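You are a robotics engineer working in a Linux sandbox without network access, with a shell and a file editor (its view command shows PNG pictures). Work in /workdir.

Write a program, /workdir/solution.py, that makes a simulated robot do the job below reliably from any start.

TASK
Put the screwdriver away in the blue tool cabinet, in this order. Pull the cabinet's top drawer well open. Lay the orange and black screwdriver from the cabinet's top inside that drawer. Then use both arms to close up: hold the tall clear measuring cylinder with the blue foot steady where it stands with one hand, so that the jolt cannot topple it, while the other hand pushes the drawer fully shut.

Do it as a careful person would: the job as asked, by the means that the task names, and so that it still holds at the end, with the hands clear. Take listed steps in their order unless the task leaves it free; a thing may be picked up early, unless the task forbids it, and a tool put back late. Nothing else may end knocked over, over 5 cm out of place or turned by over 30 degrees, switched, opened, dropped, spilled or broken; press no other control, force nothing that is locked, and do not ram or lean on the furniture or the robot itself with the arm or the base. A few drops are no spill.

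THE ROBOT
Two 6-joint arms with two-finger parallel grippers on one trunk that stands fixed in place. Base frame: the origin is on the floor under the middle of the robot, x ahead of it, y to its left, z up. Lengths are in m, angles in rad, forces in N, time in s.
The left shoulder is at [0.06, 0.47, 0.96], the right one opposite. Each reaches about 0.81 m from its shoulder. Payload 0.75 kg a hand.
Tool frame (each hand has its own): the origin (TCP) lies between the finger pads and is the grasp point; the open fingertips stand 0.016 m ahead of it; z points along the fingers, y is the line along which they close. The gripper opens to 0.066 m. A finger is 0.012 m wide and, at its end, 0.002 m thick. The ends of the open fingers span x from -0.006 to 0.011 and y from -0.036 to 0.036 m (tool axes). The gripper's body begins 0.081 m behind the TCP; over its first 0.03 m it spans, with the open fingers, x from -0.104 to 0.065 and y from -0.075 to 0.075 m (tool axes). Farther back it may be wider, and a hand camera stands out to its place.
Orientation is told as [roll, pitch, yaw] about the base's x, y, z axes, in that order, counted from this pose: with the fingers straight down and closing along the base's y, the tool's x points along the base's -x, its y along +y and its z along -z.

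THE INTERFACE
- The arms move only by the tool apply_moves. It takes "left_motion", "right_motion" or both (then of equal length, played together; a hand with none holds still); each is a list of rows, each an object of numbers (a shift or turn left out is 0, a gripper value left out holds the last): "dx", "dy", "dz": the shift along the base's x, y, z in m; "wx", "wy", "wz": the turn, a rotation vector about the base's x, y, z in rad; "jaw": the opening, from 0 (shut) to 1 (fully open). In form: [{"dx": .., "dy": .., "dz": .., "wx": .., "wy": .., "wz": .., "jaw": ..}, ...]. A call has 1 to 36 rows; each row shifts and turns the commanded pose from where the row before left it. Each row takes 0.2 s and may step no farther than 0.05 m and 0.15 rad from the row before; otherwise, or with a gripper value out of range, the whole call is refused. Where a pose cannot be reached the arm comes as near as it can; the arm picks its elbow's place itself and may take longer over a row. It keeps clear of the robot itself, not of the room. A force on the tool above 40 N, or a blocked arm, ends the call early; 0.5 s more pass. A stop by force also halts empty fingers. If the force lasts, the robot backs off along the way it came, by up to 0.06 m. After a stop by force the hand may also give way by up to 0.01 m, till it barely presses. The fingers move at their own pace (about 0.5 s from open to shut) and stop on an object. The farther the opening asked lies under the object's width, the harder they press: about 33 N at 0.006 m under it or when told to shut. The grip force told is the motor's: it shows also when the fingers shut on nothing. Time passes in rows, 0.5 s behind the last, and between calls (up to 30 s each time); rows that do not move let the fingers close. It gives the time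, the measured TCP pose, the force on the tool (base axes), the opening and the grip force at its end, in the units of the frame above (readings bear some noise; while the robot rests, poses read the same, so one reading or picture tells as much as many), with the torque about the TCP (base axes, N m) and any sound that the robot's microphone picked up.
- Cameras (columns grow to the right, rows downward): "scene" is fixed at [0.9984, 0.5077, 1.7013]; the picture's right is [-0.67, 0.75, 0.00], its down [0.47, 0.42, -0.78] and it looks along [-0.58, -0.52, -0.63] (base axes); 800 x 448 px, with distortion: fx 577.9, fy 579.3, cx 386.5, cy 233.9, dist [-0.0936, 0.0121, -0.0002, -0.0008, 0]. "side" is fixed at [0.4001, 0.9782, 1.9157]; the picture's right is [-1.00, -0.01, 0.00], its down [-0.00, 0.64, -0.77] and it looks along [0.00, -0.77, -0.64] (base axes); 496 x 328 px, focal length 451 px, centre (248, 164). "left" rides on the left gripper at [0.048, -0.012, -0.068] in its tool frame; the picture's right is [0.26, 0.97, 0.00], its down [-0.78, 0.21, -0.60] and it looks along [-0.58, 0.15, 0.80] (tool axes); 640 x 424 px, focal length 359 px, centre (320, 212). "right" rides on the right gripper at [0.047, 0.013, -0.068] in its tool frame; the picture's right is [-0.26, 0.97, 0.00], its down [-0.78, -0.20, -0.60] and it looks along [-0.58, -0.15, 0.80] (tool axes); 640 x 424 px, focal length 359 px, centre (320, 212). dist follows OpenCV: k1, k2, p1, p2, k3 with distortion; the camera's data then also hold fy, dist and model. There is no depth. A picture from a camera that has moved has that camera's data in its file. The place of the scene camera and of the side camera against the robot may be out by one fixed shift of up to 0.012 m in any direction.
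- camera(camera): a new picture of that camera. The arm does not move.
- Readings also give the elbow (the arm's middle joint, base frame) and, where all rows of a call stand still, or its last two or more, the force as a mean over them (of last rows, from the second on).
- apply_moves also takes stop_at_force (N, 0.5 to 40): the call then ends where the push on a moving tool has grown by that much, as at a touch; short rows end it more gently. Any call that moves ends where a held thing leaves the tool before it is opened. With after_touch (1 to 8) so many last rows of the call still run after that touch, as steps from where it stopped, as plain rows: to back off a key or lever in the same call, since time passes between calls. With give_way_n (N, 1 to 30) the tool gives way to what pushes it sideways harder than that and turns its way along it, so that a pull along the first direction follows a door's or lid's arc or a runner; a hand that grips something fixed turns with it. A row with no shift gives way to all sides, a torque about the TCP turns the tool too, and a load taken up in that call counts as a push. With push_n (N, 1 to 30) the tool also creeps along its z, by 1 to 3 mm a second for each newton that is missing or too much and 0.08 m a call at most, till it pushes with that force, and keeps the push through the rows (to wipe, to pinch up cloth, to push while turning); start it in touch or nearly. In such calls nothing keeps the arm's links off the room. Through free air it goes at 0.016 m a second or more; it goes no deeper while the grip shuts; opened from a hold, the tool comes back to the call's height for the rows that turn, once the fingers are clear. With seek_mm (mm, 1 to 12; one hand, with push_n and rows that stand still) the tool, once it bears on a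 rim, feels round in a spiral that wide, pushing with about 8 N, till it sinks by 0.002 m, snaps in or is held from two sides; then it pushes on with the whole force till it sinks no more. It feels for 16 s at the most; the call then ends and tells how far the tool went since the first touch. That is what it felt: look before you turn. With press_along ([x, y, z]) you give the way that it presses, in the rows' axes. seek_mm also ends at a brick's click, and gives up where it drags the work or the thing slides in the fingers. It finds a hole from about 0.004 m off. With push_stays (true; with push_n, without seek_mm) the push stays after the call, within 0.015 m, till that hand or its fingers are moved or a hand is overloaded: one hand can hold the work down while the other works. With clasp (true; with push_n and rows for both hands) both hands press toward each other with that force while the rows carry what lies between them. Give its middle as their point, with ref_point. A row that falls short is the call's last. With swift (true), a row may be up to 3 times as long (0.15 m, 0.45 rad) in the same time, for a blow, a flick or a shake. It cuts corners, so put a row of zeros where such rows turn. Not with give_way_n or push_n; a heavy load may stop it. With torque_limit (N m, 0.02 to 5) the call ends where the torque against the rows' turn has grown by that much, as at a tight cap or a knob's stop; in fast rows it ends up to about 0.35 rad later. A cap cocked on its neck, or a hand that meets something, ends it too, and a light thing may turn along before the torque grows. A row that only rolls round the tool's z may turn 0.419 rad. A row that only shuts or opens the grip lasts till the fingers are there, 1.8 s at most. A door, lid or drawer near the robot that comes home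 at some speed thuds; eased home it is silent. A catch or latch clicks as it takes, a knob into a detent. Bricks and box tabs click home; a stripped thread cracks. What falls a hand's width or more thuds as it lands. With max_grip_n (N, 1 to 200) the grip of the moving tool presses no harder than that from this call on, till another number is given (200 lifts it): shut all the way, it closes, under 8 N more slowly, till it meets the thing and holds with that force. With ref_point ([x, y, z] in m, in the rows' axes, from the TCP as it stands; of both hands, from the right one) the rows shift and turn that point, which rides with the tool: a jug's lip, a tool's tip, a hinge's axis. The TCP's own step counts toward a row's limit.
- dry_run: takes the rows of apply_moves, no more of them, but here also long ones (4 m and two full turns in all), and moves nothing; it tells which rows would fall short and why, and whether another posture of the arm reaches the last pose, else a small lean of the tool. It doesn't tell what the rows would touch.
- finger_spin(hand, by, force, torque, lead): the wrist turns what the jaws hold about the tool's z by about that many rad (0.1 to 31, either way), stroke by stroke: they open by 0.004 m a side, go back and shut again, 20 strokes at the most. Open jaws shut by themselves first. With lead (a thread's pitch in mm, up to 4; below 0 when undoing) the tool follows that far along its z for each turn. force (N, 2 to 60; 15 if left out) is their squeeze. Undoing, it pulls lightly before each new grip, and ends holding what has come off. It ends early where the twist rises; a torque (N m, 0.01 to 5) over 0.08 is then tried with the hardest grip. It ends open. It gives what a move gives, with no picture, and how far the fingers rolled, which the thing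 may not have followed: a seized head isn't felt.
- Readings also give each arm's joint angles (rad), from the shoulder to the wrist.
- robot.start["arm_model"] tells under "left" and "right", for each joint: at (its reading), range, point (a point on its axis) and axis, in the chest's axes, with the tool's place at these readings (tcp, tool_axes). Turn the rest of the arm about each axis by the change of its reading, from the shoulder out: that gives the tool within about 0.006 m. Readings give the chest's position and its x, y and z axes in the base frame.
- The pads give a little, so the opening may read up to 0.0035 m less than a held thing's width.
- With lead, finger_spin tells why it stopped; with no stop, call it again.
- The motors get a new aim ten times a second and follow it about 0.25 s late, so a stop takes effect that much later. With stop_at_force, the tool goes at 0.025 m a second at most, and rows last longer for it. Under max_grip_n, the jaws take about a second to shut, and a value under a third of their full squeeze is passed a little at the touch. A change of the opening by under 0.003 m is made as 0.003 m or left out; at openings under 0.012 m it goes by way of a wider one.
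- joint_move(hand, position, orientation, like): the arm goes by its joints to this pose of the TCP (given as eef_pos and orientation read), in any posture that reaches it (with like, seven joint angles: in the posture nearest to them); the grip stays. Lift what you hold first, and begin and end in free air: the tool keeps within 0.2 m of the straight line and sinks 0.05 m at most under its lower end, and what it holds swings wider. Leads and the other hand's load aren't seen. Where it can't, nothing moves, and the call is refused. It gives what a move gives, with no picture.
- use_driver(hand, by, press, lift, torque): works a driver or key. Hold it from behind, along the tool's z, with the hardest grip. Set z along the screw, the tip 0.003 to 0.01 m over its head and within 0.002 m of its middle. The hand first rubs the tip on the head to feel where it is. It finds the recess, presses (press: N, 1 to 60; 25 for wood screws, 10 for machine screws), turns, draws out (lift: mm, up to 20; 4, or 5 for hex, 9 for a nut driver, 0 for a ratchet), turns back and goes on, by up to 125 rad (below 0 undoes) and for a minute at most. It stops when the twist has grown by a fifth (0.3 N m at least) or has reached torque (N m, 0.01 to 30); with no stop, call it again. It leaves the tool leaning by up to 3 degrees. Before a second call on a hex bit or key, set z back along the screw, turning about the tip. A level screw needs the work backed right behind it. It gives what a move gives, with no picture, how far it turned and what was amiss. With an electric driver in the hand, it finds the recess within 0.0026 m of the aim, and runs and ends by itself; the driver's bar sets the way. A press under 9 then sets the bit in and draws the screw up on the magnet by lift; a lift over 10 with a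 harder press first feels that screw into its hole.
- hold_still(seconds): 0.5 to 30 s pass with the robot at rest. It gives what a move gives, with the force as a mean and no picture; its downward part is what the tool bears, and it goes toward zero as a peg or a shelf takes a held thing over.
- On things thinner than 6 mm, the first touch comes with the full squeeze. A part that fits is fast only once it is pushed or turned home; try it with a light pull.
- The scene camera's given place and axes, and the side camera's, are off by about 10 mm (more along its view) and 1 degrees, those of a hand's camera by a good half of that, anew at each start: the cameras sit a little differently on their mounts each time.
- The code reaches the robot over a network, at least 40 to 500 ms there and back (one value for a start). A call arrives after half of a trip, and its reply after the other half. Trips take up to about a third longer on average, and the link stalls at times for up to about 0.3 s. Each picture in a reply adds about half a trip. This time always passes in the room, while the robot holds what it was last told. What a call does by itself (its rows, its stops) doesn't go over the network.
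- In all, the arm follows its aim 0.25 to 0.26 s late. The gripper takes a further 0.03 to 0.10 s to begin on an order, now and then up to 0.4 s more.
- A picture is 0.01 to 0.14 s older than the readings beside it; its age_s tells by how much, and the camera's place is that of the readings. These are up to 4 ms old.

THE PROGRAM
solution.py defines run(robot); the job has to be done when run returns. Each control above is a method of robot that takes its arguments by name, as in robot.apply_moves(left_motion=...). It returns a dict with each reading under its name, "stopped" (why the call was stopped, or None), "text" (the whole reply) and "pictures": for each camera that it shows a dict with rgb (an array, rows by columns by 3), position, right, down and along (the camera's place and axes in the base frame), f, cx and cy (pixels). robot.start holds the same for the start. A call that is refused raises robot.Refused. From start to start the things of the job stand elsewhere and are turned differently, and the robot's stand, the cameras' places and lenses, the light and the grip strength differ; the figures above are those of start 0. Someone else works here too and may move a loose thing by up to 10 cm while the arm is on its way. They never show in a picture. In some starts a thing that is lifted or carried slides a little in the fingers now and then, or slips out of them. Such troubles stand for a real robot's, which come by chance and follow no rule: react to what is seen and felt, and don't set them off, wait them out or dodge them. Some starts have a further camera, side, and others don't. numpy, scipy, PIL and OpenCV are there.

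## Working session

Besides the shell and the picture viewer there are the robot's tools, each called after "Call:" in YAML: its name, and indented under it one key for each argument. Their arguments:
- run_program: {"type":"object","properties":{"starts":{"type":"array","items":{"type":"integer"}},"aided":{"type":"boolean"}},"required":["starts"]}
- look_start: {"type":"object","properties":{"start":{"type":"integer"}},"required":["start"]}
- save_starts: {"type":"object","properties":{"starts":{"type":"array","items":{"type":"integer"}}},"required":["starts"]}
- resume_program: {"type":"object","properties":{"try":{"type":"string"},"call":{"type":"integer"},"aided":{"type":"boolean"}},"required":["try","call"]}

Start 0 reads:
time: 0.0
left_eef_pos: [0.3041, 0.1821, 1.163]
left_orientation: [0.009, 0.005, -0.002]
left_wrist_force: [-0.4, 0.9, -1.4]
left_wrist_torque: [0.02, 0.01, -0.02]
left_width: 0.066
left_grip_force: 0.1
left_joint angles: [0.867, 0.145, 0.0, 1.033, 0.0, 1.972, 0.864]
left_elbow: [0.1262, 0.3921, 1.2479]
right_eef_pos: [0.2659, -0.644, 1.1554]
right_orientation: [0.021, 0.023, 0.0]
right_wrist_force: [0.0, -1.3, 0.5]
right_wrist_torque: [-0.05, -0.04, 0.0]
right_width: 0.066
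right_grip_force: 0.0
right_joint angles: [-0.702, -0.23, 0.0, 1.499, 0.0, 1.904, -0.703]
right_elbow: [0.0521, -0.4629, 1.266]
chest position: [0.0001, 0.0001, 0.9599]
chest axes: [[1.0, 0.0, 0.0], [0.0, 1.0, 0.0], [0.0, 0.0, 1.0]]
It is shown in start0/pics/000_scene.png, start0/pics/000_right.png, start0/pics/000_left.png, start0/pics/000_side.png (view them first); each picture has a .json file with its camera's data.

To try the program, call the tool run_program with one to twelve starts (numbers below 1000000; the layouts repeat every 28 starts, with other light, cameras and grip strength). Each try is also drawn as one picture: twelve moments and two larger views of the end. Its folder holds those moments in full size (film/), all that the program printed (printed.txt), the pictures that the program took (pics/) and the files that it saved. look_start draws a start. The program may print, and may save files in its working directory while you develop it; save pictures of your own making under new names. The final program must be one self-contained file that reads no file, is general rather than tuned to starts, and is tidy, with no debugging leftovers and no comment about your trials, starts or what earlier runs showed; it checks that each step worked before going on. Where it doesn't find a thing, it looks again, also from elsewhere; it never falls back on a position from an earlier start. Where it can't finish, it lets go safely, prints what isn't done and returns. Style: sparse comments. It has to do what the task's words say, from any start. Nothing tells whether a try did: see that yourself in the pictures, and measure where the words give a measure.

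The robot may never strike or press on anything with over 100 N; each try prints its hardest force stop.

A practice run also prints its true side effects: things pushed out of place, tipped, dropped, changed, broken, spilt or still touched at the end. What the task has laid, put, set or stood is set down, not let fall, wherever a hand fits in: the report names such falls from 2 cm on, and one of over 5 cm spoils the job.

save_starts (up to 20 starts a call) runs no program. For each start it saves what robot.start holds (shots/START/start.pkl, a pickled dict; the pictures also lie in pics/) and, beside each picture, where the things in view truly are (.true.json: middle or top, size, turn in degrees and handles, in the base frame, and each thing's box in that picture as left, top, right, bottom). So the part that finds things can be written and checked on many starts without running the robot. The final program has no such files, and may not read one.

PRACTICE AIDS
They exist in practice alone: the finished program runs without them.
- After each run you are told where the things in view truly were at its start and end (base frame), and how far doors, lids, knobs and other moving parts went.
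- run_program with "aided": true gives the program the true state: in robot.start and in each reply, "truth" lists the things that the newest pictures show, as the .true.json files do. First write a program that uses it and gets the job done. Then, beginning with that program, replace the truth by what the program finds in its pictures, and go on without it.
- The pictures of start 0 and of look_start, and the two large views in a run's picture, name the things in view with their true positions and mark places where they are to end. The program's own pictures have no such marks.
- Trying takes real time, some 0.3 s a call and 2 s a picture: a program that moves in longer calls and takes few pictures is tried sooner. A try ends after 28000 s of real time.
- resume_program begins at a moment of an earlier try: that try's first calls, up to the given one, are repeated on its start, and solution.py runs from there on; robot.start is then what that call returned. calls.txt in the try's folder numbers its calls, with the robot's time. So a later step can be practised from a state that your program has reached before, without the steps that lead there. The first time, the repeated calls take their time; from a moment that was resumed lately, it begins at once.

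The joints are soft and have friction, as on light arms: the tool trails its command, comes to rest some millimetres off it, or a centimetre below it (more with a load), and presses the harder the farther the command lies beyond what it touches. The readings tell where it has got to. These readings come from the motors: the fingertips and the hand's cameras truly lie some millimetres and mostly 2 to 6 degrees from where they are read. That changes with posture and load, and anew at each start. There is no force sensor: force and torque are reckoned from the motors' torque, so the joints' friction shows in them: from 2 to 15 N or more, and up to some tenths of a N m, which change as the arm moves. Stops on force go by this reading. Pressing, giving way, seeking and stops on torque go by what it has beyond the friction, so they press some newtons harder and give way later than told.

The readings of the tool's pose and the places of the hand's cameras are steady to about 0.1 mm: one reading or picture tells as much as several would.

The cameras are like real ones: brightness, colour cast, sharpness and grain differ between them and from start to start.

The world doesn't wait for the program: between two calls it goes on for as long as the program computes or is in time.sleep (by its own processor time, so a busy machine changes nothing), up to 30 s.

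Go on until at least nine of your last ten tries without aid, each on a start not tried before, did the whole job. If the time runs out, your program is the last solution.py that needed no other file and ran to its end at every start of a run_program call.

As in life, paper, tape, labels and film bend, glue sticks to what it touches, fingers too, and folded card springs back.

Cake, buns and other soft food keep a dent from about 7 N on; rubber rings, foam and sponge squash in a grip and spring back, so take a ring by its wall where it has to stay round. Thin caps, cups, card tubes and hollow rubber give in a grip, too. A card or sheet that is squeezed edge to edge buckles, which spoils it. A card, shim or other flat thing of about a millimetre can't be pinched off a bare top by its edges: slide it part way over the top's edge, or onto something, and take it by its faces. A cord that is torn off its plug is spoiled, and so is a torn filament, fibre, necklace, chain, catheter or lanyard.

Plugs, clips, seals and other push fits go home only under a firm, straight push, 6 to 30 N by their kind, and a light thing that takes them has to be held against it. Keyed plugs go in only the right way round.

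```bash
cd /workdir; ls -la; ls -R start0 | head -50; cat start0/pics/*.json; nproc; free -g; python3 -c "import sys, cv2, numpy, scipy; print(sys.version, cv2.__version__, numpy.__version__, scipy.__version__)"; pip list 2>/dev/null
```

```text
total 16
drwxr-xr-x  4 agent agent 4096 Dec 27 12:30 .
drwxr-xr-x 22 root  root  4096 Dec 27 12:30 ..
drwxr-xr-x  2 agent agent 4096 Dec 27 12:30 pics
drwxr-xr-x  3 agent agent 4096 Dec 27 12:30 start0
start0:
pics

start0/pics:
000_left.json
000_left.png
000_right.json
000_right.png
000_scene.json
000_scene.png
000_side.json
000_side.png
{"position": [0.2556, 0.1699, 1.2323], "right": [-0.2545, 0.967, 0.0109], "down": [0.7794, 0.1985, 0.5942], "along": [0.5724, 0.1598, -0.8042], "f": 359.4, "cx": 320.0, "cy": 212.0, "age_s": 0.021}{"position": [0.2192, -0.6315, 1.2248], "right": [0.2553, 0.9668, 0.0145], "down": [0.7899, -0.2171, 0.5735], "along": [0.5576, -0.1351, -0.8191], "f": 359.4, "cx": 320.0, "cy": 212.0, "age_s": 0.029}{"position": [0.9984, 0.5077, 1.7013], "right": [-0.6664, 0.7456, 0.0], "down": [0.4691, 0.4193, -0.7773], "along": [-0.5795, -0.5179, -0.6292], "f": 577.9, "cx": 386.5, "cy": 233.9, "fy": 579.3, "dist": [-0.0936, 0.0121, -0.0002, -0.0008, 0], "model": "radial", "age_s": 0.079}{"position": [0.4001, 0.9782, 1.9157], "right": [-1.0, -0.0054, 0.0], "down": [-0.0034, 0.6428, -0.766], "along": [0.0041, -0.766, -0.6429], "f": 450.6, "cx": 248.0, "cy": 164.0, "age_s": 0.084}2
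               total        used        free      shared  buff/cache   available
Mem:               3           0           3           0           0           3
Swap:              0           0           0
3.13.15 (main, Aug  5 2026, 12:25:43) [GCC 15.3.0] 4.12.0 2.3.5 1.16.1
```

View /workdir/start0/pics/000_scene.png

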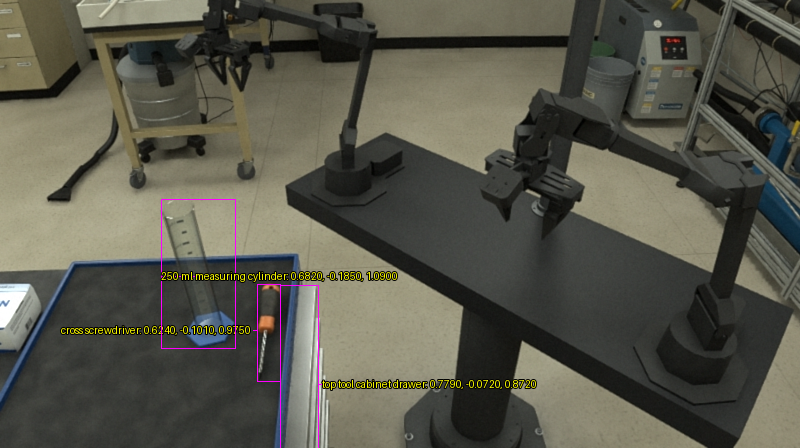

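View /workdir/start0/pics/000_right.png

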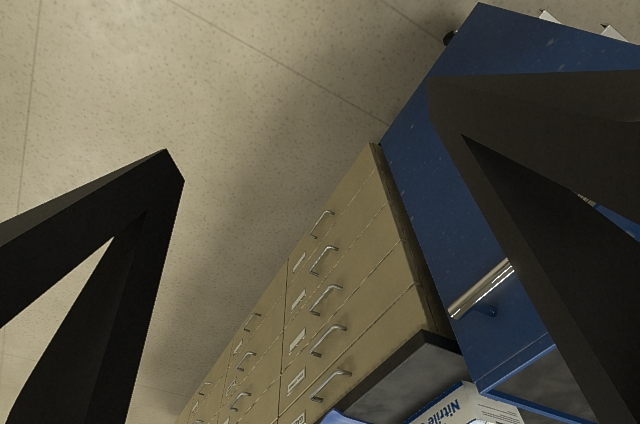

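View /workdir/start0/pics/000_left.png

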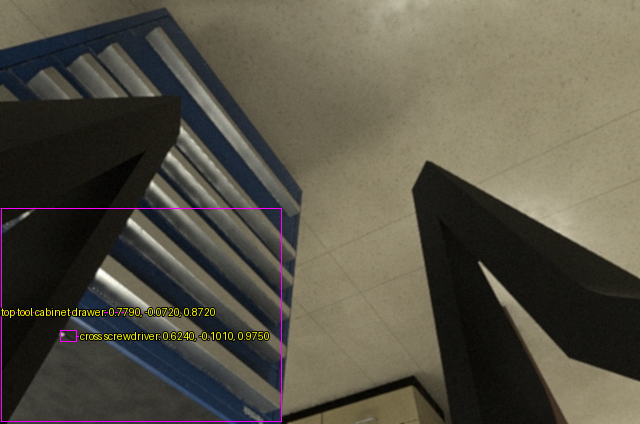

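View /workdir/start0/pics/000_side.png

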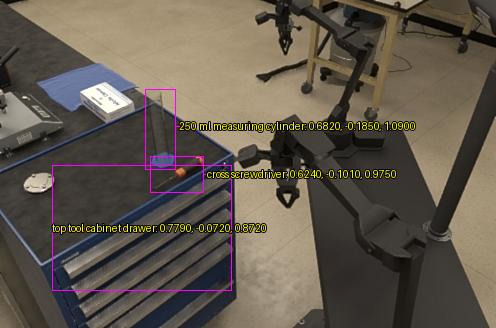

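Call:
save_starts:
  starts: [0,1,2,3,4,5,6,7,8,9,10,11,12,13,14,15,16,17,18,19]

```text
shots/0: start.pkl, pics/000_scene.true.json, pics/000_right.true.json, pics/000_left.true.json, pics/000_side.true.json
shots/1: start.pkl, pics/000_scene.true.json, pics/000_right.true.json, pics/000_left.true.json, pics/000_side.true.json
shots/2: start.pkl, pics/000_scene.true.json, pics/000_right.true.json, pics/000_left.true.json, pics/000_side.true.json
shots/3: start.pkl, pics/000_scene.true.json, pics/000_right.true.json, pics/000_left.true.json, pics/000_side.true.json
shots/4: start.pkl, pics/000_scene.true.json, pics/000_right.true.json, pics/000_left.true.json, pics/000_side.true.json
shots/5: start.pkl, pics/000_scene.true.json, pics/000_right.true.json, pics/000_left.true.json, pics/000_side.true.json
shots/6: start.pkl, pics/000_scene.true.json, pics/000_right.true.json, pics/000_left.true.json, pics/000_side.true.json
shots/7: start.pkl, pics/000_scene.true.json, pics/000_right.true.json, pics/000_left.true.json, pics/000_side.true.json
shots/8: start.pkl, pics/000_scene.true.json, pics/000_right.true.json, pics/000_left.true.json, pics/000_side.true.json
shots/9: start.pkl, pics/000_scene.true.json, pics/000_right.true.json, pics/000_left.true.json, pics/000_side.true.json
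shots/10: start.pkl, pics/000_scene.true.json, pics/000_right.true.json, pics/000_left.true.json, pics/000_side.true.json
shots/11: start.pkl, pics/000_scene.true.json, pics/000_right.true.json, pics/000_left.true.json, pics/000_side.true.json
shots/12: start.pkl, pics/000_scene.true.json, pics/000_right.true.json, pics/000_left.true.json, pics/000_side.true.json
shots/13: start.pkl, pics/000_scene.true.json, pics/000_right.true.json, pics/000_left.true.json, pics/000_side.true.json
shots/14: start.pkl, pics/000_scene.true.json, pics/000_right.true.json, pics/000_left.true.json, pics/000_side.true.json
shots/15: start.pkl, pics/000_scene.true.json, pics/000_right.true.json, pics/000_left.true.json, pics/000_side.true.json
shots/16: start.pkl, pics/000_scene.true.json, pics/000_right.true.json, pics/000_left.true.json, pics/000_side.true.json
shots/17: start.pkl, pics/000_scene.true.json, pics/000_right.true.json, pics/000_left.true.json, pics/000_side.true.json
shots/18: start.pkl, pics/000_scene.true.json, pics/000_right.true.json, pics/000_left.true.json, pics/000_side.true.json
shots/19: start.pkl, pics/000_scene.true.json, pics/000_right.true.json, pics/000_left.true.json, pics/000_side.true.json
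```

```bash
cd /workdir; ls -R shots | head -40; ls pics
```

```text
shots:
0
1
10
11
12
13
14
15
16
17
18
19
2
3
4
5
6
7
8
9

shots/0:
pics
start.pkl

shots/0/pics:
000_left.json
000_left.png
000_left.true.json
000_right.json
000_right.png
000_right.true.json
000_scene.json
000_scene.png
000_scene.true.json
000_side.json
000_side.png
000_side.true.json
```

Call:
save_starts:
  starts: [20,21,22,23,24,25,26,27,28,29,30,31,32,33,34,35,36,37,38,39]

```text
shots/20: start.pkl, pics/000_scene.true.json, pics/000_right.true.json, pics/000_left.true.json, pics/000_side.true.json
shots/21: start.pkl, pics/000_scene.true.json, pics/000_right.true.json, pics/000_left.true.json, pics/000_side.true.json
shots/22: start.pkl, pics/000_scene.true.json, pics/000_right.true.json, pics/000_left.true.json, pics/000_side.true.json
shots/23: start.pkl, pics/000_scene.true.json, pics/000_right.true.json, pics/000_left.true.json, pics/000_side.true.json
shots/24: start.pkl, pics/000_scene.true.json, pics/000_right.true.json, pics/000_left.true.json, pics/000_side.true.json
shots/25: start.pkl, pics/000_scene.true.json, pics/000_right.true.json, pics/000_left.true.json, pics/000_side.true.json
shots/26: start.pkl, pics/000_scene.true.json, pics/000_right.true.json, pics/000_left.true.json, pics/000_side.true.json
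shots/27: start.pkl, pics/000_scene.true.json, pics/000_right.true.json, pics/000_left.true.json, pics/000_side.true.json
shots/28: start.pkl, pics/000_scene.true.json, pics/000_right.true.json, pics/000_left.true.json, pics/000_side.true.json
shots/29: start.pkl, pics/000_scene.true.json, pics/000_right.true.json, pics/000_left.true.json, pics/000_side.true.json
shots/30: start.pkl, pics/000_scene.true.json, pics/000_right.true.json, pics/000_left.true.json, pics/000_side.true.json
shots/31: start.pkl, pics/000_scene.true.json, pics/000_right.true.json, pics/000_left.true.json, pics/000_side.true.json
shots/32: start.pkl, pics/000_scene.true.json, pics/000_right.true.json, pics/000_left.true.json, pics/000_side.true.json
shots/33: start.pkl, pics/000_scene.true.json, pics/000_right.true.json, pics/000_left.true.json, pics/000_side.true.json
shots/34: start.pkl, pics/000_scene.true.json, pics/000_right.true.json, pics/000_left.true.json, pics/000_side.true.json
shots/35: start.pkl, pics/000_scene.true.json, pics/000_right.true.json, pics/000_left.true.json, pics/000_side.true.json
shots/36: start.pkl, pics/000_scene.true.json, pics/000_right.true.json, pics/000_left.true.json, pics/000_side.true.json
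shots/37: start.pkl, pics/000_scene.true.json, pics/000_right.true.json, pics/000_left.true.json, pics/000_side.true.json
shots/38: start.pkl, pics/000_scene.true.json, pics/000_right.true.json, pics/000_left.true.json, pics/000_side.true.json
shots/39: start.pkl, pics/000_scene.true.json, pics/000_right.true.json, pics/000_left.true.json, pics/000_side.true.json
```

```bash
cd /workdir; for c in scene right left side; do cat shots/0/pics/000_$c.true.json; echo; done; python3 -c "
import pickle
d=pickle.load(open('shots/0/start.pkl','rb'))
for k,v in d.items():
    if k=='pictures':
        for c,p in v.items(): print(c,{kk:(vv if kk!='rgb' else vv.shape) for kk,vv in p.items()})
    else: print(k,repr(v))
"
```

```text
{"time_s": 0.0, "things": [{"name": "top tool cabinet drawer", "centre": [0.779, -0.072, 0.872], "handles": [[0.663, 0.044, 0.912]], "moves": "slides", "axis": [-0.71, 0.71, 0.0], "now": 0.0, "shut_open": [0.0, 0.375], "box": [280, 285, 318, 480]}, {"name": "cross screwdriver", "centre": [0.624, -0.101, 0.975], "size": [0.204, 0.034, 0.031], "yaw": 45.0, "tilt": 0, "foot_top_z": [0.96, 0.991], "handles": [[0.584, -0.141, 0.975]], "box": [257, 284, 280, 381]}, {"name": "250 ml measuring cylinder", "centre": [0.682, -0.185, 1.09], "size": [0.086, 0.074, 0.26], "yaw": 0.0, "tilt": 0, "foot_top_z": [0.96, 1.22], "box": [161, 199, 235, 348]}]}
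{"time_s": 0.0, "things": [{"name": "top tool cabinet drawer", "centre": [0.779, -0.072, 0.872], "handles": [[0.663, 0.044, 0.912]], "moves": "slides", "axis": [-0.71, 0.71, 0.0], "now": 0.0, "shut_open": [0.0, 0.375]}, {"name": "cross screwdriver", "centre": [0.624, -0.101, 0.975], "size": [0.204, 0.034, 0.031], "yaw": 45.0, "tilt": 0, "foot_top_z": [0.96, 0.991], "handles": [[0.584, -0.141, 0.975]]}, {"name": "250 ml measuring cylinder", "centre": [0.682, -0.185, 1.09], "size": [0.086, 0.074, 0.26], "yaw": 0.0, "tilt": 0, "foot_top_z": [0.96, 1.22]}]}
{"time_s": 0.0, "things": [{"name": "top tool cabinet drawer", "centre": [0.779, -0.072, 0.872], "handles": [[0.663, 0.044, 0.912]], "moves": "slides", "axis": [-0.71, 0.71, 0.0], "now": 0.0, "shut_open": [0.0, 0.375], "box": [1, 208, 281, 421]}, {"name": "cross screwdriver", "centre": [0.624, -0.101, 0.975], "size": [0.204, 0.034, 0.031], "yaw": 45.0, "tilt": 0, "foot_top_z": [0.96, 0.991], "handles": [[0.584, -0.141, 0.975]], "box": [60, 330, 76, 341]}, {"name": "250 ml measuring cylinder", "centre": [0.682, -0.185, 1.09], "size": [0.086, 0.074, 0.26], "yaw": 0.0, "tilt": 0, "foot_top_z": [0.96, 1.22]}]}
{"time_s": 0.0, "things": [{"name": "top tool cabinet drawer", "centre": [0.779, -0.072, 0.872], "handles": [[0.663, 0.044, 0.912]], "moves": "slides", "axis": [-0.71, 0.71, 0.0], "now": 0.0, "shut_open": [0.0, 0.375], "box": [52, 165, 231, 290]}, {"name": "cross screwdriver", "centre": [0.624, -0.101, 0.975], "size": [0.204, 0.034, 0.031], "yaw": 45.0, "tilt": 0, "foot_top_z": [0.96, 0.991], "handles": [[0.584, -0.141, 0.975]], "box": [150, 156, 203, 192]}, {"name": "250 ml measuring cylinder", "centre": [0.682, -0.185, 1.09], "size": [0.086, 0.074, 0.26], "yaw": 0.0, "tilt": 0, "foot_top_z": [0.96, 1.22], "box": [145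, 89, 175, 169]}]}
stopped None
text 'time: 0.0\nleft_eef_pos: [0.3041, 0.1821, 1.163]\nleft_orientation: [0.009, 0.005, -0.002]\nleft_wrist_force: [-0.4, 0.9, -1.4]\nleft_wrist_torque: [0.02, 0.01, -0.02]\nleft_width: 0.066\nleft_grip_force: 0.1\nleft_joint angles: [0.867, 0.145, 0.0, 1.033, 0.0, 1.972, 0.864]\nleft_elbow: [0.1262, 0.3921, 1.2479]\nright_eef_pos: [0.2659, -0.644, 1.1554]\nright_orientation: [0.021, 0.023, 0.0]\nright_wrist_force: [0.0, -1.3, 0.5]\nright_wrist_torque: [-0.05, -0.04, 0.0]\nright_width: 0.066\nright_grip_force: 0.0\nright_joint angles: [-0.702, -0.23, 0.0, 1.499, 0.0, 1.904, -0.703]\nright_elbow: [0.0521, -0.4629, 1.266]\nchest position: [0.0001, 0.0001, 0.9599]\nchest axes: [[1.0, 0.0, 0.0], [0.0, 1.0, 0.0], [0.0, 0.0, 1.0]]'
time 0.0
left_eef_pos [0.3041, 0.1821, 1.163]
left_orientation [0.009, 0.005, -0.002]
left_wrist_force [-0.4, 0.9, -1.4]
left_wrist_torque [0.02, 0.01, -0.02]
left_width 0.066
left_grip_force 0.1
left_joint angles [0.867, 0.145, 0.0, 1.033, 0.0, 1.972, 0.864]
left_elbow [0.1262, 0.3921, 1.2479]
right_eef_pos [0.2659, -0.644, 1.1554]
right_orientation [0.021, 0.023, 0.0]
right_wrist_force [0.0, -1.3, 0.5]
right_wrist_torque [-0.05, -0.04, 0.0]
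right_width 0.066
right_grip_force 0.0
right_joint angles [-0.702, -0.23, 0.0, 1.499, 0.0, 1.904, -0.703]
right_elbow [0.0521, -0.4629, 1.266]
chest position [0.0001, 0.0001, 0.9599]
chest axes [[1.0, 0.0, 0.0], [0.0, 1.0, 0.0], [0.0, 0.0, 1.0]]
scene {'position': array([0.9984, 0.5077, 1.7013]), 'right': array([-0.6664,  0.7456,  0.    ]), 'down': array([ 0.4691,  0.4193, -0.7773]), 'along': array([-0.5795, -0.5179, -0.6292]), 'f': 577.9, 'cx': 386.5, 'cy': 233.9, 'fy': 579.3, 'dist': array([-0.0936,  0.0121, -0.0002, -0.0008,  0.    ]), 'model': 'radial', 'age_s': 0.079, 'rgb': (448, 800, 3)}
right {'position': array([ 0.2192, -0.6315,  1.2248]), 'right': array([0.2553, 0.9668, 0.0145]), 'down': array([ 0.7899, -0.2171,  0.5735]), 'along': array([ 0.5576, -0.1351, -0.8191]), 'f': 359.4, 'cx': 320.0, 'cy': 212.0, 'age_s': 0.029, 'rgb': (424, 640, 3)}
left {'position': array([0.2556, 0.1699, 1.2323]), 'right': array([-0.2545,  0.967 ,  0.0109]), 'down': array([0.7794, 0.1985, 0.5942]), 'along': array([ 0.5724,  0.1598, -0.8042]), 'f': 359.4, 'cx': 320.0, 'cy': 212.0, 'age_s': 0.021, 'rgb': (424, 640, 3)}
side {'position': array([0.4001, 0.9782, 1.9157]), 'right': array([-1.    , -0.0054,  0.    ]), 'down': array([-0.0034,  0.6428, -0.766 ]), 'along': array([ 0.0041, -0.766 , -0.6429]), 'f': 450.6, 'cx': 248.0, 'cy': 164.0, 'age_s': 0.084, 'rgb': (328, 496, 3)}
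arm_model {'left': {'at': [0.8676, 0.14521, 0.0, 1.03393, -0.00087, 1.97275, 0.86411], 'range': [[-3.05433, 3.05433], [-1.81514, 1.22173], [0.0, 0.0], [0.03491, 3.10669], [-3.05433, 3.05433], [-1.8326, 2.19911], [-3.05433, 3.05433]], 'point': [[0.06, 0.47, -0.048], [0.06, 0.47, 0.0], [0.06, 0.47, 0.0], [0.1262, 0.3919, 0.2882], [0.2457, 0.2509, 0.3645], [0.3055, 0.1804, 0.4027], [0.3049, 0.1813, 0.298]], 'axis': [[0.0, 0.0, -1.0], [0.7628, 0.6467, 0.0], [0.0, 0.0, 0.0], [0.7628, 0.6467, 0.0], [-0.5977, 0.705, -0.3816], [0.7625, 0.6469, 0.0008], [0.0062, -0.0085, 0.9999]], 'slides': [False, False, False, False, False, False, False], 'tcp': [0.3044, 0.1821, 0.203], 'tool_axes': [[-1.0, 0.0024, 0.0054], [0.0024, 1.0, 0.0084], [-0.0054, 0.0085, -1.0]]}, 'right': {'at': [-0.70197, -0.23073, 0.0, 1.49924, -0.00017, 1.9045, -0.70267], 'range': [[-3.05433, 3.05433], [-1.81514, 1.22173], [0.0, 0.0], [0.03491, 3.10669], [-3.05433, 3.05433], [-1.8326, 2.19911], [-3.05433, 3.05433]], 'point': [[0.06, -0.47, -0.0481], [0.06, -0.47, 0.0], [0.06, -0.47, 0.0], [0.0519, -0.4631, 0.3057], [0.1977, -0.5864, 0.3652], [0.2706, -0.6481, 0.395], [0.2681, -0.646, 0.2903]], 'axis': [[0.0, 0.0, 1.0], [0.6457, 0.7636, 0.0], [0.0, 0.0, 0.0], [0.6457, 0.7636, 0.0], [0.729, -0.6164, 0.2977], [0.6457, 0.7636, -0.0002], [-0.0241, 0.0201, -0.9995]], 'slides': [False, False, False, False, False, False, False], 'tcp': [0.2658, -0.644, 0.1953], 'tool_axes': [[-0.9997, 0.0, 0.0233], [0.0004, 0.9998, 0.0201], [-0.0233, 0.0201, -0.9995]]}}
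```

```bash
cd /workdir; cat > tab.py <<'E'
import json,pickle,numpy as np,glob,os
for s in range(40):
    t=json.load(open(f'shots/{s}/pics/000_scene.true.json'))['things']
    d=pickle.load(open(f'shots/{s}/start.pkl','rb'))
    T={x['name']:x for x in t}
    dr=T['top tool cabinet drawer']; sd=[x for x in t if 'screw' in x['name']][0]; cy=[x for x in t if 'cyl' in x['name']][0]
    ax=np.array(dr['axis'][:2]); ax/=np.linalg.norm(ax); u=np.array([-ax[1],ax[0]]); h=np.array(dr['handles'][0])
    def rel(p): p=np.array(p[:2])-h[:2]; return f"({p@ax:.3f},{p@u:.3f})"
    print(s,len(t),'h',h,'ax',round(np.degrees(np.arctan2(ax[1],ax[0]))),dr['shut_open'][1],'| sd',sd['centre'],sd['yaw'],'hd',rel(sd['handles'][0]),rel(sd['centre']),'| cy',cy['centre'],rel(cy['centre']),cy['yaw'],'|',d['scene']['position'].round(2), 'side' in d, d['left_eef_pos'],d['right_eef_pos'])
E
python3 tab.py
python3 - <<'E'
import cv2,numpy as np
for k in range(4):
    ims=[]
    for s in range(k*9,k*9+9):
        im=cv2.imread(f'/workdir/shots/{s}/pics/000_scene.png'); im=cv2.resize(im,(640,358)); cv2.putText(im,str(s),(5,25),0,1,(0,255,255),2); ims.append(im)
    cv2.imwrite(f'/workdir/pics/scenes{k}.png',np.vstack([np.hstack(ims[i:i+3]) for i in (0,3,6)]))
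E
```

```text
Traceback (most recent call last):
  File "/workdir/tab.py", line 9, in <module>
    print(s,len(t),'h',h,'ax',round(np.degrees(np.arctan2(ax[1],ax[0]))),dr['shut_open'][1],'| sd',sd['centre'],sd['yaw'],'hd',rel(sd['handles'][0]),rel(sd['centre']),'| cy',cy['centre'],rel(cy['centre']),cy['yaw'],'|',d['scene']['position'].round(2), 'side' in d, d['left_eef_pos'],d['right_eef_pos'])
                                                                                                                                                                                                                           ~^^^^^^^^^
KeyError: 'scene'
```

View /workdir/pics/scenes0.png

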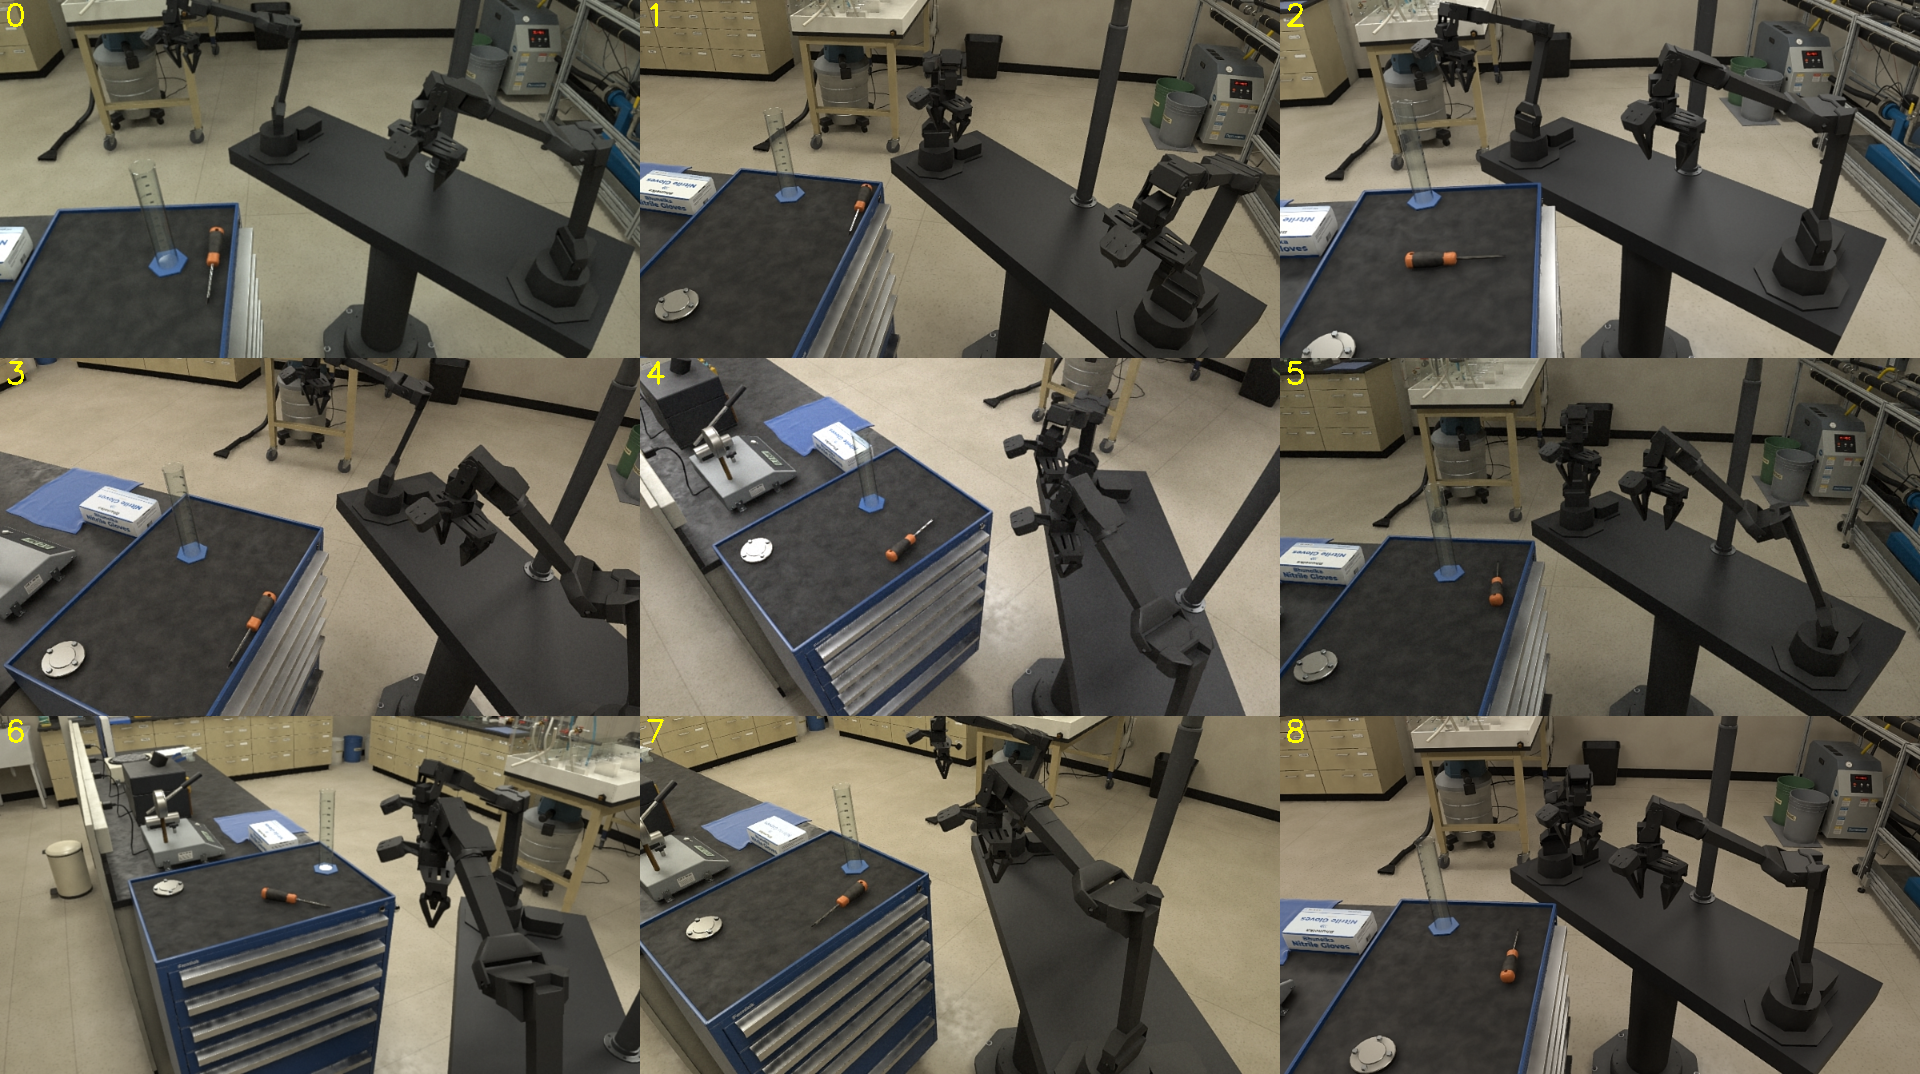

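```bash
cd /workdir; sed -i "s/d\['scene'\]/d['pictures']['scene']/; s/'side' in d/'side' in d['pictures']/" tab.py; python3 tab.py
```

```text
0 3 h [0.663 0.044 0.912] ax 135 0.375 | sd [0.624, -0.101, 0.975] 45.0 hd (-0.075,0.187) (-0.075,0.130) | cy [0.682, -0.185, 1.09] (-0.175,0.148) 0.0 | [1.   0.51 1.7 ] True [0.3041, 0.1821, 1.163] [0.2659, -0.644, 1.1554]
1 3 h [ 0.593 -0.027  0.912] ax 135 0.375 | sd [0.499, -0.204, 0.975] 49.0 hd (-0.062,0.249) (-0.059,0.192) | cy [0.622, -0.392, 1.09] (-0.279,0.238) 3.0 | [0.9  0.73 1.71] True [0.3004, 0.4704, 1.1588] [0.2562, -0.1366, 1.1632]
2 3 h [0.522 0.115 0.912] ax 135 0.375 | sd [0.624, -0.068, 0.975] 139.0 hd (-0.257,0.054) (-0.202,0.057) | cy [0.544, -0.318, 1.09] (-0.322,0.291) -119.0 | [1.   0.61 1.62] True [0.2924, 0.2006, 1.1628] [0.3001, -0.4699, 1.1583]
3 3 h [ 0.593 -0.027  0.912] ax 135 0.375 | sd [0.667, -0.03, 0.975] 45.0 hd (-0.055,0.006) (-0.054,-0.050) | cy [0.735, -0.336, 1.09] (-0.319,0.118) -23.0 | [0.77 0.55 1.7 ] True [0.2773, 0.0856, 1.1624] [0.2466, -0.6638, 1.1534]
4 3 h [0.593 0.044 0.912] ax 135 0.375 | sd [0.607, -0.108, 0.975] -124.0 hd (-0.106,0.042) (-0.117,0.098) | cy [0.745, -0.251, 1.09] (-0.316,0.101) -62.0 | [0.5  0.72 1.87] True [0.2626, 0.1244, 1.1616] [0.2662, -0.116, 1.1627]
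5 3 h [ 0.593 -0.027  0.912] ax 135 0.375 | sd [0.57, -0.191, 0.975] -123.0 hd (-0.087,0.077) (-0.100,0.132) | cy [0.647, -0.312, 1.09] (-0.240,0.163) -68.0 | [1.04 0.7  1.68] True [0.2784, 0.0841, 1.1624] [0.2996, -0.189, 1.1629]
6 3 h [ 0.593 -0.027  0.912] ax 135 0.375 | sd [0.642, -0.18, 0.975] -179.0 hd (-0.181,0.033) (-0.143,0.074) | cy [0.621, -0.409, 1.09] (-0.290,0.250) 24.0 | [0.29 0.83 1.6 ] True [0.2768, 0.0896, 1.1615] [0.3073, -0.1773, 1.1627]
7 3 h [0.593 0.115 0.912] ax 135 0.375 | sd [0.624, -0.028, 0.975] 51.0 hd (-0.129,0.135) (-0.123,0.079) | cy [0.598, -0.221, 1.09] (-0.241,0.234) 25.0 | [0.41 0.82 1.63] True [0.2552, 0.1389, 1.1625] [0.3003, -0.4699, 1.1577]
8 3 h [0.522 0.115 0.912] ax 135 0.375 | sd [0.517, -0.052, 0.975] -131.0 hd (-0.110,0.065) (-0.115,0.122) | cy [0.593, -0.273, 1.09] (-0.325,0.224) 55.0 | [0.94 0.73 1.71] True [0.2977, 0.1933, 1.1626] [0.2764, -0.0887, 1.162]
9 3 h [0.593 0.115 0.912] ax 135 0.375 | sd [0.612, 0.03, 0.975] -140.0 hd (-0.078,-0.009) (-0.074,0.047) | cy [0.59, -0.146, 1.09] (-0.182,0.187) 133.0 | [0.23 1.42 2.05] True [0.2954, 0.1961, 1.163] [0.3006, -0.4702, 1.158]
10 3 h [ 0.593 -0.027  0.912] ax 135 0.375 | sd [0.699, -0.146, 0.975] 89.0 hd (-0.197,0.050) (-0.159,0.009) | cy [0.545, -0.339, 1.09] (-0.187,0.255) 4.0 | [0.47 0.58 1.76] True [0.2688, 0.1097, 1.1626] [0.2379, -0.6721, 1.156]
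11 3 h [ 0.593 -0.027  0.912] ax 135 0.375 | sd [0.643, -0.22, 0.975] -107.0 hd (-0.145,0.052) (-0.172,0.101) | cy [0.675, -0.407, 1.09] (-0.327,0.211) 16.0 | [0.81 0.54 1.93] True [0.277, 0.0877, 1.1621] [0.3016, -0.1868, 1.1626]
12 3 h [0.522 0.114 0.912] ax 135 0.375 | sd [0.617, -0.116, 0.975] 130.0 hd (-0.286,0.101) (-0.230,0.095) | cy [0.537, -0.294, 1.09] (-0.299,0.278) 49.0 | [1.2  0.89 1.87] True [0.2598, 0.1288, 1.1624] [0.2753, -0.0923, 1.1623]
13 3 h [ 0.593 -0.027  0.912] ax 135 0.375 | sd [0.605, -0.208, 0.975] -65.0 hd (-0.083,0.100) (-0.136,0.120) | cy [0.716, -0.362, 1.09] (-0.324,0.150) -93.0 | [0.76 0.65 1.68] True [0.3006, 0.4699, 1.1586] [0.2336, -0.6758, 1.1538]
14 3 h [0.593 0.044 0.912] ax 135 0.375 | sd [0.749, -0.207, 0.975] 153.0 hd (-0.342,0.050) (-0.288,0.067) | cy [0.677, -0.385, 1.09] (-0.363,0.244) -17.0 | [0.37 0.86 2.18] True [0.2687, 0.1103, 1.1617] [0.2596, -0.13, 1.1627]
15 3 h [0.663 0.114 0.912] ax 135 0.375 | sd [0.655, -0.065, 0.975] 19.0 hd (-0.096,0.184) (-0.121,0.132) | cy [0.659, -0.265, 1.09] (-0.265,0.271) 28.0 | [0.98 0.65 1.67] True [0.2552, 0.1384, 1.1627] [0.2752, -0.6325, 1.1548]
16 3 h [0.522 0.185 0.912] ax 135 0.375 | sd [0.61, 0.107, 0.975] -91.0 hd (-0.078,-0.047) (-0.117,-0.007) | cy [0.572, -0.218, 1.09] (-0.320,0.250) -112.0 | [0.29 1.16 1.87] True [0.2826, 0.2131, 1.1889] [0.3006, -0.4699, 1.1584]
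17 3 h [0.522 0.115 0.912] ax 135 0.375 | sd [0.607, 0.035, 0.975] 10.0 hd (-0.083,0.042) (-0.117,-0.004) | cy [0.701, -0.276, 1.09] (-0.403,0.150) -53.0 | [0.54 0.72 1.78] True [0.2898, 0.2052, 1.1631] [0.3005, -0.4703, 1.1582]
18 3 h [0.522 0.115 0.912] ax 135 0.375 | sd [0.524, -0.033, 0.975] 67.0 hd (-0.127,0.156) (-0.106,0.103) | cy [0.684, -0.231, 1.09] (-0.359,0.130) -163.0 | [1.   1.   1.78] True [0.3036, 0.1828, 1.1624] [0.3002, -0.4698, 1.158]
19 3 h [ 0.593 -0.027  0.912] ax 135 0.375 | sd [0.613, -0.129, 0.975] 43.0 hd (-0.085,0.115) (-0.086,0.058) | cy [0.637, -0.366, 1.09] (-0.271,0.209) -133.0 | [0.5  0.72 1.82] True [0.2686, 0.1111, 1.1628] [0.2949, -0.1969, 1.1628]
20 3 h [ 0.593 -0.027  0.912] ax 135 0.375 | sd [0.54, -0.294, 0.975] -79.0 hd (-0.105,0.195) (-0.151,0.226) | cy [0.677, -0.424, 1.09] (-0.340,0.221) 37.0 | [0.33 0.57 1.93] True [0.3003, 0.4696, 1.1611] [0.2542, -0.1402, 1.1627]
21 3 h [ 0.593 -0.027  0.912] ax 135 0.375 | sd [0.666, -0.173, 0.975] 11.0 hd (-0.123,0.098) (-0.155,0.052) | cy [0.597, -0.344, 1.09] (-0.227,0.221) -71.0 | [1.52 0.65 1.81] True [0.279, 0.0816, 1.1611] [0.2572, -0.1334, 1.1625]
22 3 h [ 0.593 -0.027  0.912] ax 135 0.375 | sd [0.606, -0.2, 0.975] 93.0 hd (-0.174,0.151) (-0.132,0.113) | cy [0.565, -0.37, 1.09] (-0.223,0.262) 131.0 | [1.08 0.4  1.84] True [0.2727, 0.1006, 1.1619] [0.3083, -0.1747, 1.1628]
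23 3 h [ 0.593 -0.027  0.912] ax 135 0.375 | sd [0.576, -0.248, 0.975] -91.0 hd (-0.104,0.128) (-0.144,0.168) | cy [0.731, -0.362, 1.09] (-0.334,0.139) -115.0 | [0.8  0.71 1.82] True [0.2784, 0.0826, 1.1618] [0.3079, -0.1751, 1.1629]
24 3 h [0.593 0.044 0.912] ax 135 0.375 | sd [0.624, -0.042, 0.975] -148.0 hd (-0.095,-0.016) (-0.083,0.039) | cy [0.613, -0.244, 1.09] (-0.218,0.190) 90.0 | [1.09 0.68 1.99] True [0.2622, 0.1244, 1.1623] [0.2676, -0.6421, 1.1552]
25 3 h [0.593 0.044 0.912] ax 135 0.375 | sd [0.553, -0.1, 0.975] 45.0 hd (-0.074,0.187) (-0.074,0.130) | cy [0.617, -0.184, 1.09] (-0.178,0.144) 114.0 | [0.69 1.19 1.86] True [0.2649, 0.1193, 1.1627] [0.2697, -0.1074, 1.1615]
26 3 h [0.628 0.079 0.912] ax 135 0.375 | sd [0.651, -0.092, 0.975] 116.0 hd (-0.191,0.123) (-0.137,0.105) | cy [0.662, -0.277, 1.09] (-0.276,0.228) -121.0 | [0.37 0.84 1.72] True [0.261, 0.1277, 1.1623] [0.2671, -0.113, 1.1618]
27 3 h [ 0.593 -0.027  0.912] ax 135 0.375 | sd [0.544, -0.228, 0.975] -152.0 hd (-0.125,0.122) (-0.107,0.177) | cy [0.665, -0.35, 1.09] (-0.279,0.177) 32.0 | [0.73 0.75 1.79] True [0.2779, 0.0856, 1.1619] [0.2538, -0.1398, 1.163]
28 3 h [0.663 0.044 0.912] ax 135 0.375 | sd [0.624, -0.101, 0.975] 45.0 hd (-0.075,0.187) (-0.075,0.130) | cy [0.682, -0.185, 1.09] (-0.175,0.148) 0.0 | [0.25 0.63 1.83] True [0.2577, 0.134, 1.1625] [0.2716, -0.1032, 1.1626]
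29 3 h [ 0.593 -0.027  0.912] ax 135 0.375 | sd [0.499, -0.204, 0.975] 49.0 hd (-0.062,0.249) (-0.059,0.192) | cy [0.622, -0.392, 1.09] (-0.279,0.238) 3.0 | [1.13 0.61 1.65] True [0.2787, 0.0819, 1.1617] [0.2846, -0.2112, 1.1638]
30 3 h [0.522 0.115 0.912] ax 135 0.375 | sd [0.624, -0.068, 0.975] 139.0 hd (-0.257,0.054) (-0.202,0.057) | cy [0.544, -0.318, 1.09] (-0.322,0.291) -119.0 | [0.98 0.58 1.76] True [0.2929, 0.1996, 1.1626] [0.2679, -0.1114, 1.1623]
31 3 h [ 0.593 -0.027  0.912] ax 135 0.375 | sd [0.667, -0.03, 0.975] 45.0 hd (-0.055,0.006) (-0.054,-0.050) | cy [0.735, -0.336, 1.09] (-0.319,0.118) -23.0 | [0.86 0.9  1.79] True [0.2685, 0.1103, 1.1629] [0.2468, -0.6637, 1.154]
32 3 h [0.593 0.044 0.912] ax 135 0.375 | sd [0.607, -0.108, 0.975] -124.0 hd (-0.106,0.042) (-0.117,0.098) | cy [0.745, -0.251, 1.09] (-0.316,0.101) -62.0 | [0.83 0.94 2.1 ] True [0.2578, 0.1336, 1.1621] [0.265, -0.118, 1.1626]
33 3 h [ 0.593 -0.027  0.912] ax 135 0.375 | sd [0.57, -0.191, 0.975] -123.0 hd (-0.087,0.077) (-0.100,0.132) | cy [0.647, -0.312, 1.09] (-0.240,0.163) -68.0 | [0.08 0.88 1.89] True [0.2685, 0.1111, 1.1628] [0.2377, -0.673, 1.1545]
34 3 h [ 0.593 -0.027  0.912] ax 135 0.375 | sd [0.642, -0.18, 0.975] -179.0 hd (-0.181,0.033) (-0.143,0.074) | cy [0.621, -0.409, 1.09] (-0.290,0.250) 24.0 | [1.29 0.84 1.85] True [0.2766, 0.09, 1.1614] [0.301, -0.1861, 1.1627]
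35 3 h [0.593 0.114 0.912] ax 135 0.375 | sd [0.624, -0.028, 0.975] 51.0 hd (-0.129,0.134) (-0.122,0.078) | cy [0.597, -0.221, 1.09] (-0.240,0.234) 25.0 | [0.34 0.75 1.83] True [0.2937, 0.1991, 1.1627] [0.2788, -0.0817, 1.1614]
36 3 h [0.522 0.114 0.912] ax 135 0.375 | sd [0.517, -0.052, 0.975] -131.0 hd (-0.110,0.064) (-0.114,0.121) | cy [0.592, -0.273, 1.09] (-0.323,0.224) 55.0 | [0.66 0.82 1.77] True [0.298, 0.1925, 1.1622] [0.2728, -0.099, 1.1622]
37 3 h [0.593 0.115 0.912] ax 135 0.375 | sd [0.612, 0.03, 0.975] -140.0 hd (-0.078,-0.009) (-0.074,0.047) | cy [0.59, -0.146, 1.09] (-0.182,0.187) 133.0 | [0.29 0.7  1.75] True [0.3049, 0.1813, 1.1623] [0.3005, -0.4702, 1.1581]
38 3 h [ 0.593 -0.027  0.912] ax 135 0.375 | sd [0.699, -0.146, 0.975] 89.0 hd (-0.198,0.049) (-0.159,0.009) | cy [0.545, -0.339, 1.09] (-0.187,0.255) 4.0 | [1.12 0.54 1.7 ] True [0.3003, 0.4702, 1.1604] [0.2549, -0.1382, 1.1627]
39 3 h [ 0.593 -0.027  0.912] ax 135 0.375 | sd [0.643, -0.22, 0.975] -107.0 hd (-0.145,0.052) (-0.172,0.101) | cy [0.675, -0.407, 1.09] (-0.327,0.211) 16.0 | [1.05 0.81 2.08] True [0.3007, 0.4694, 1.161] [0.2855, -0.2107, 1.1626]
```

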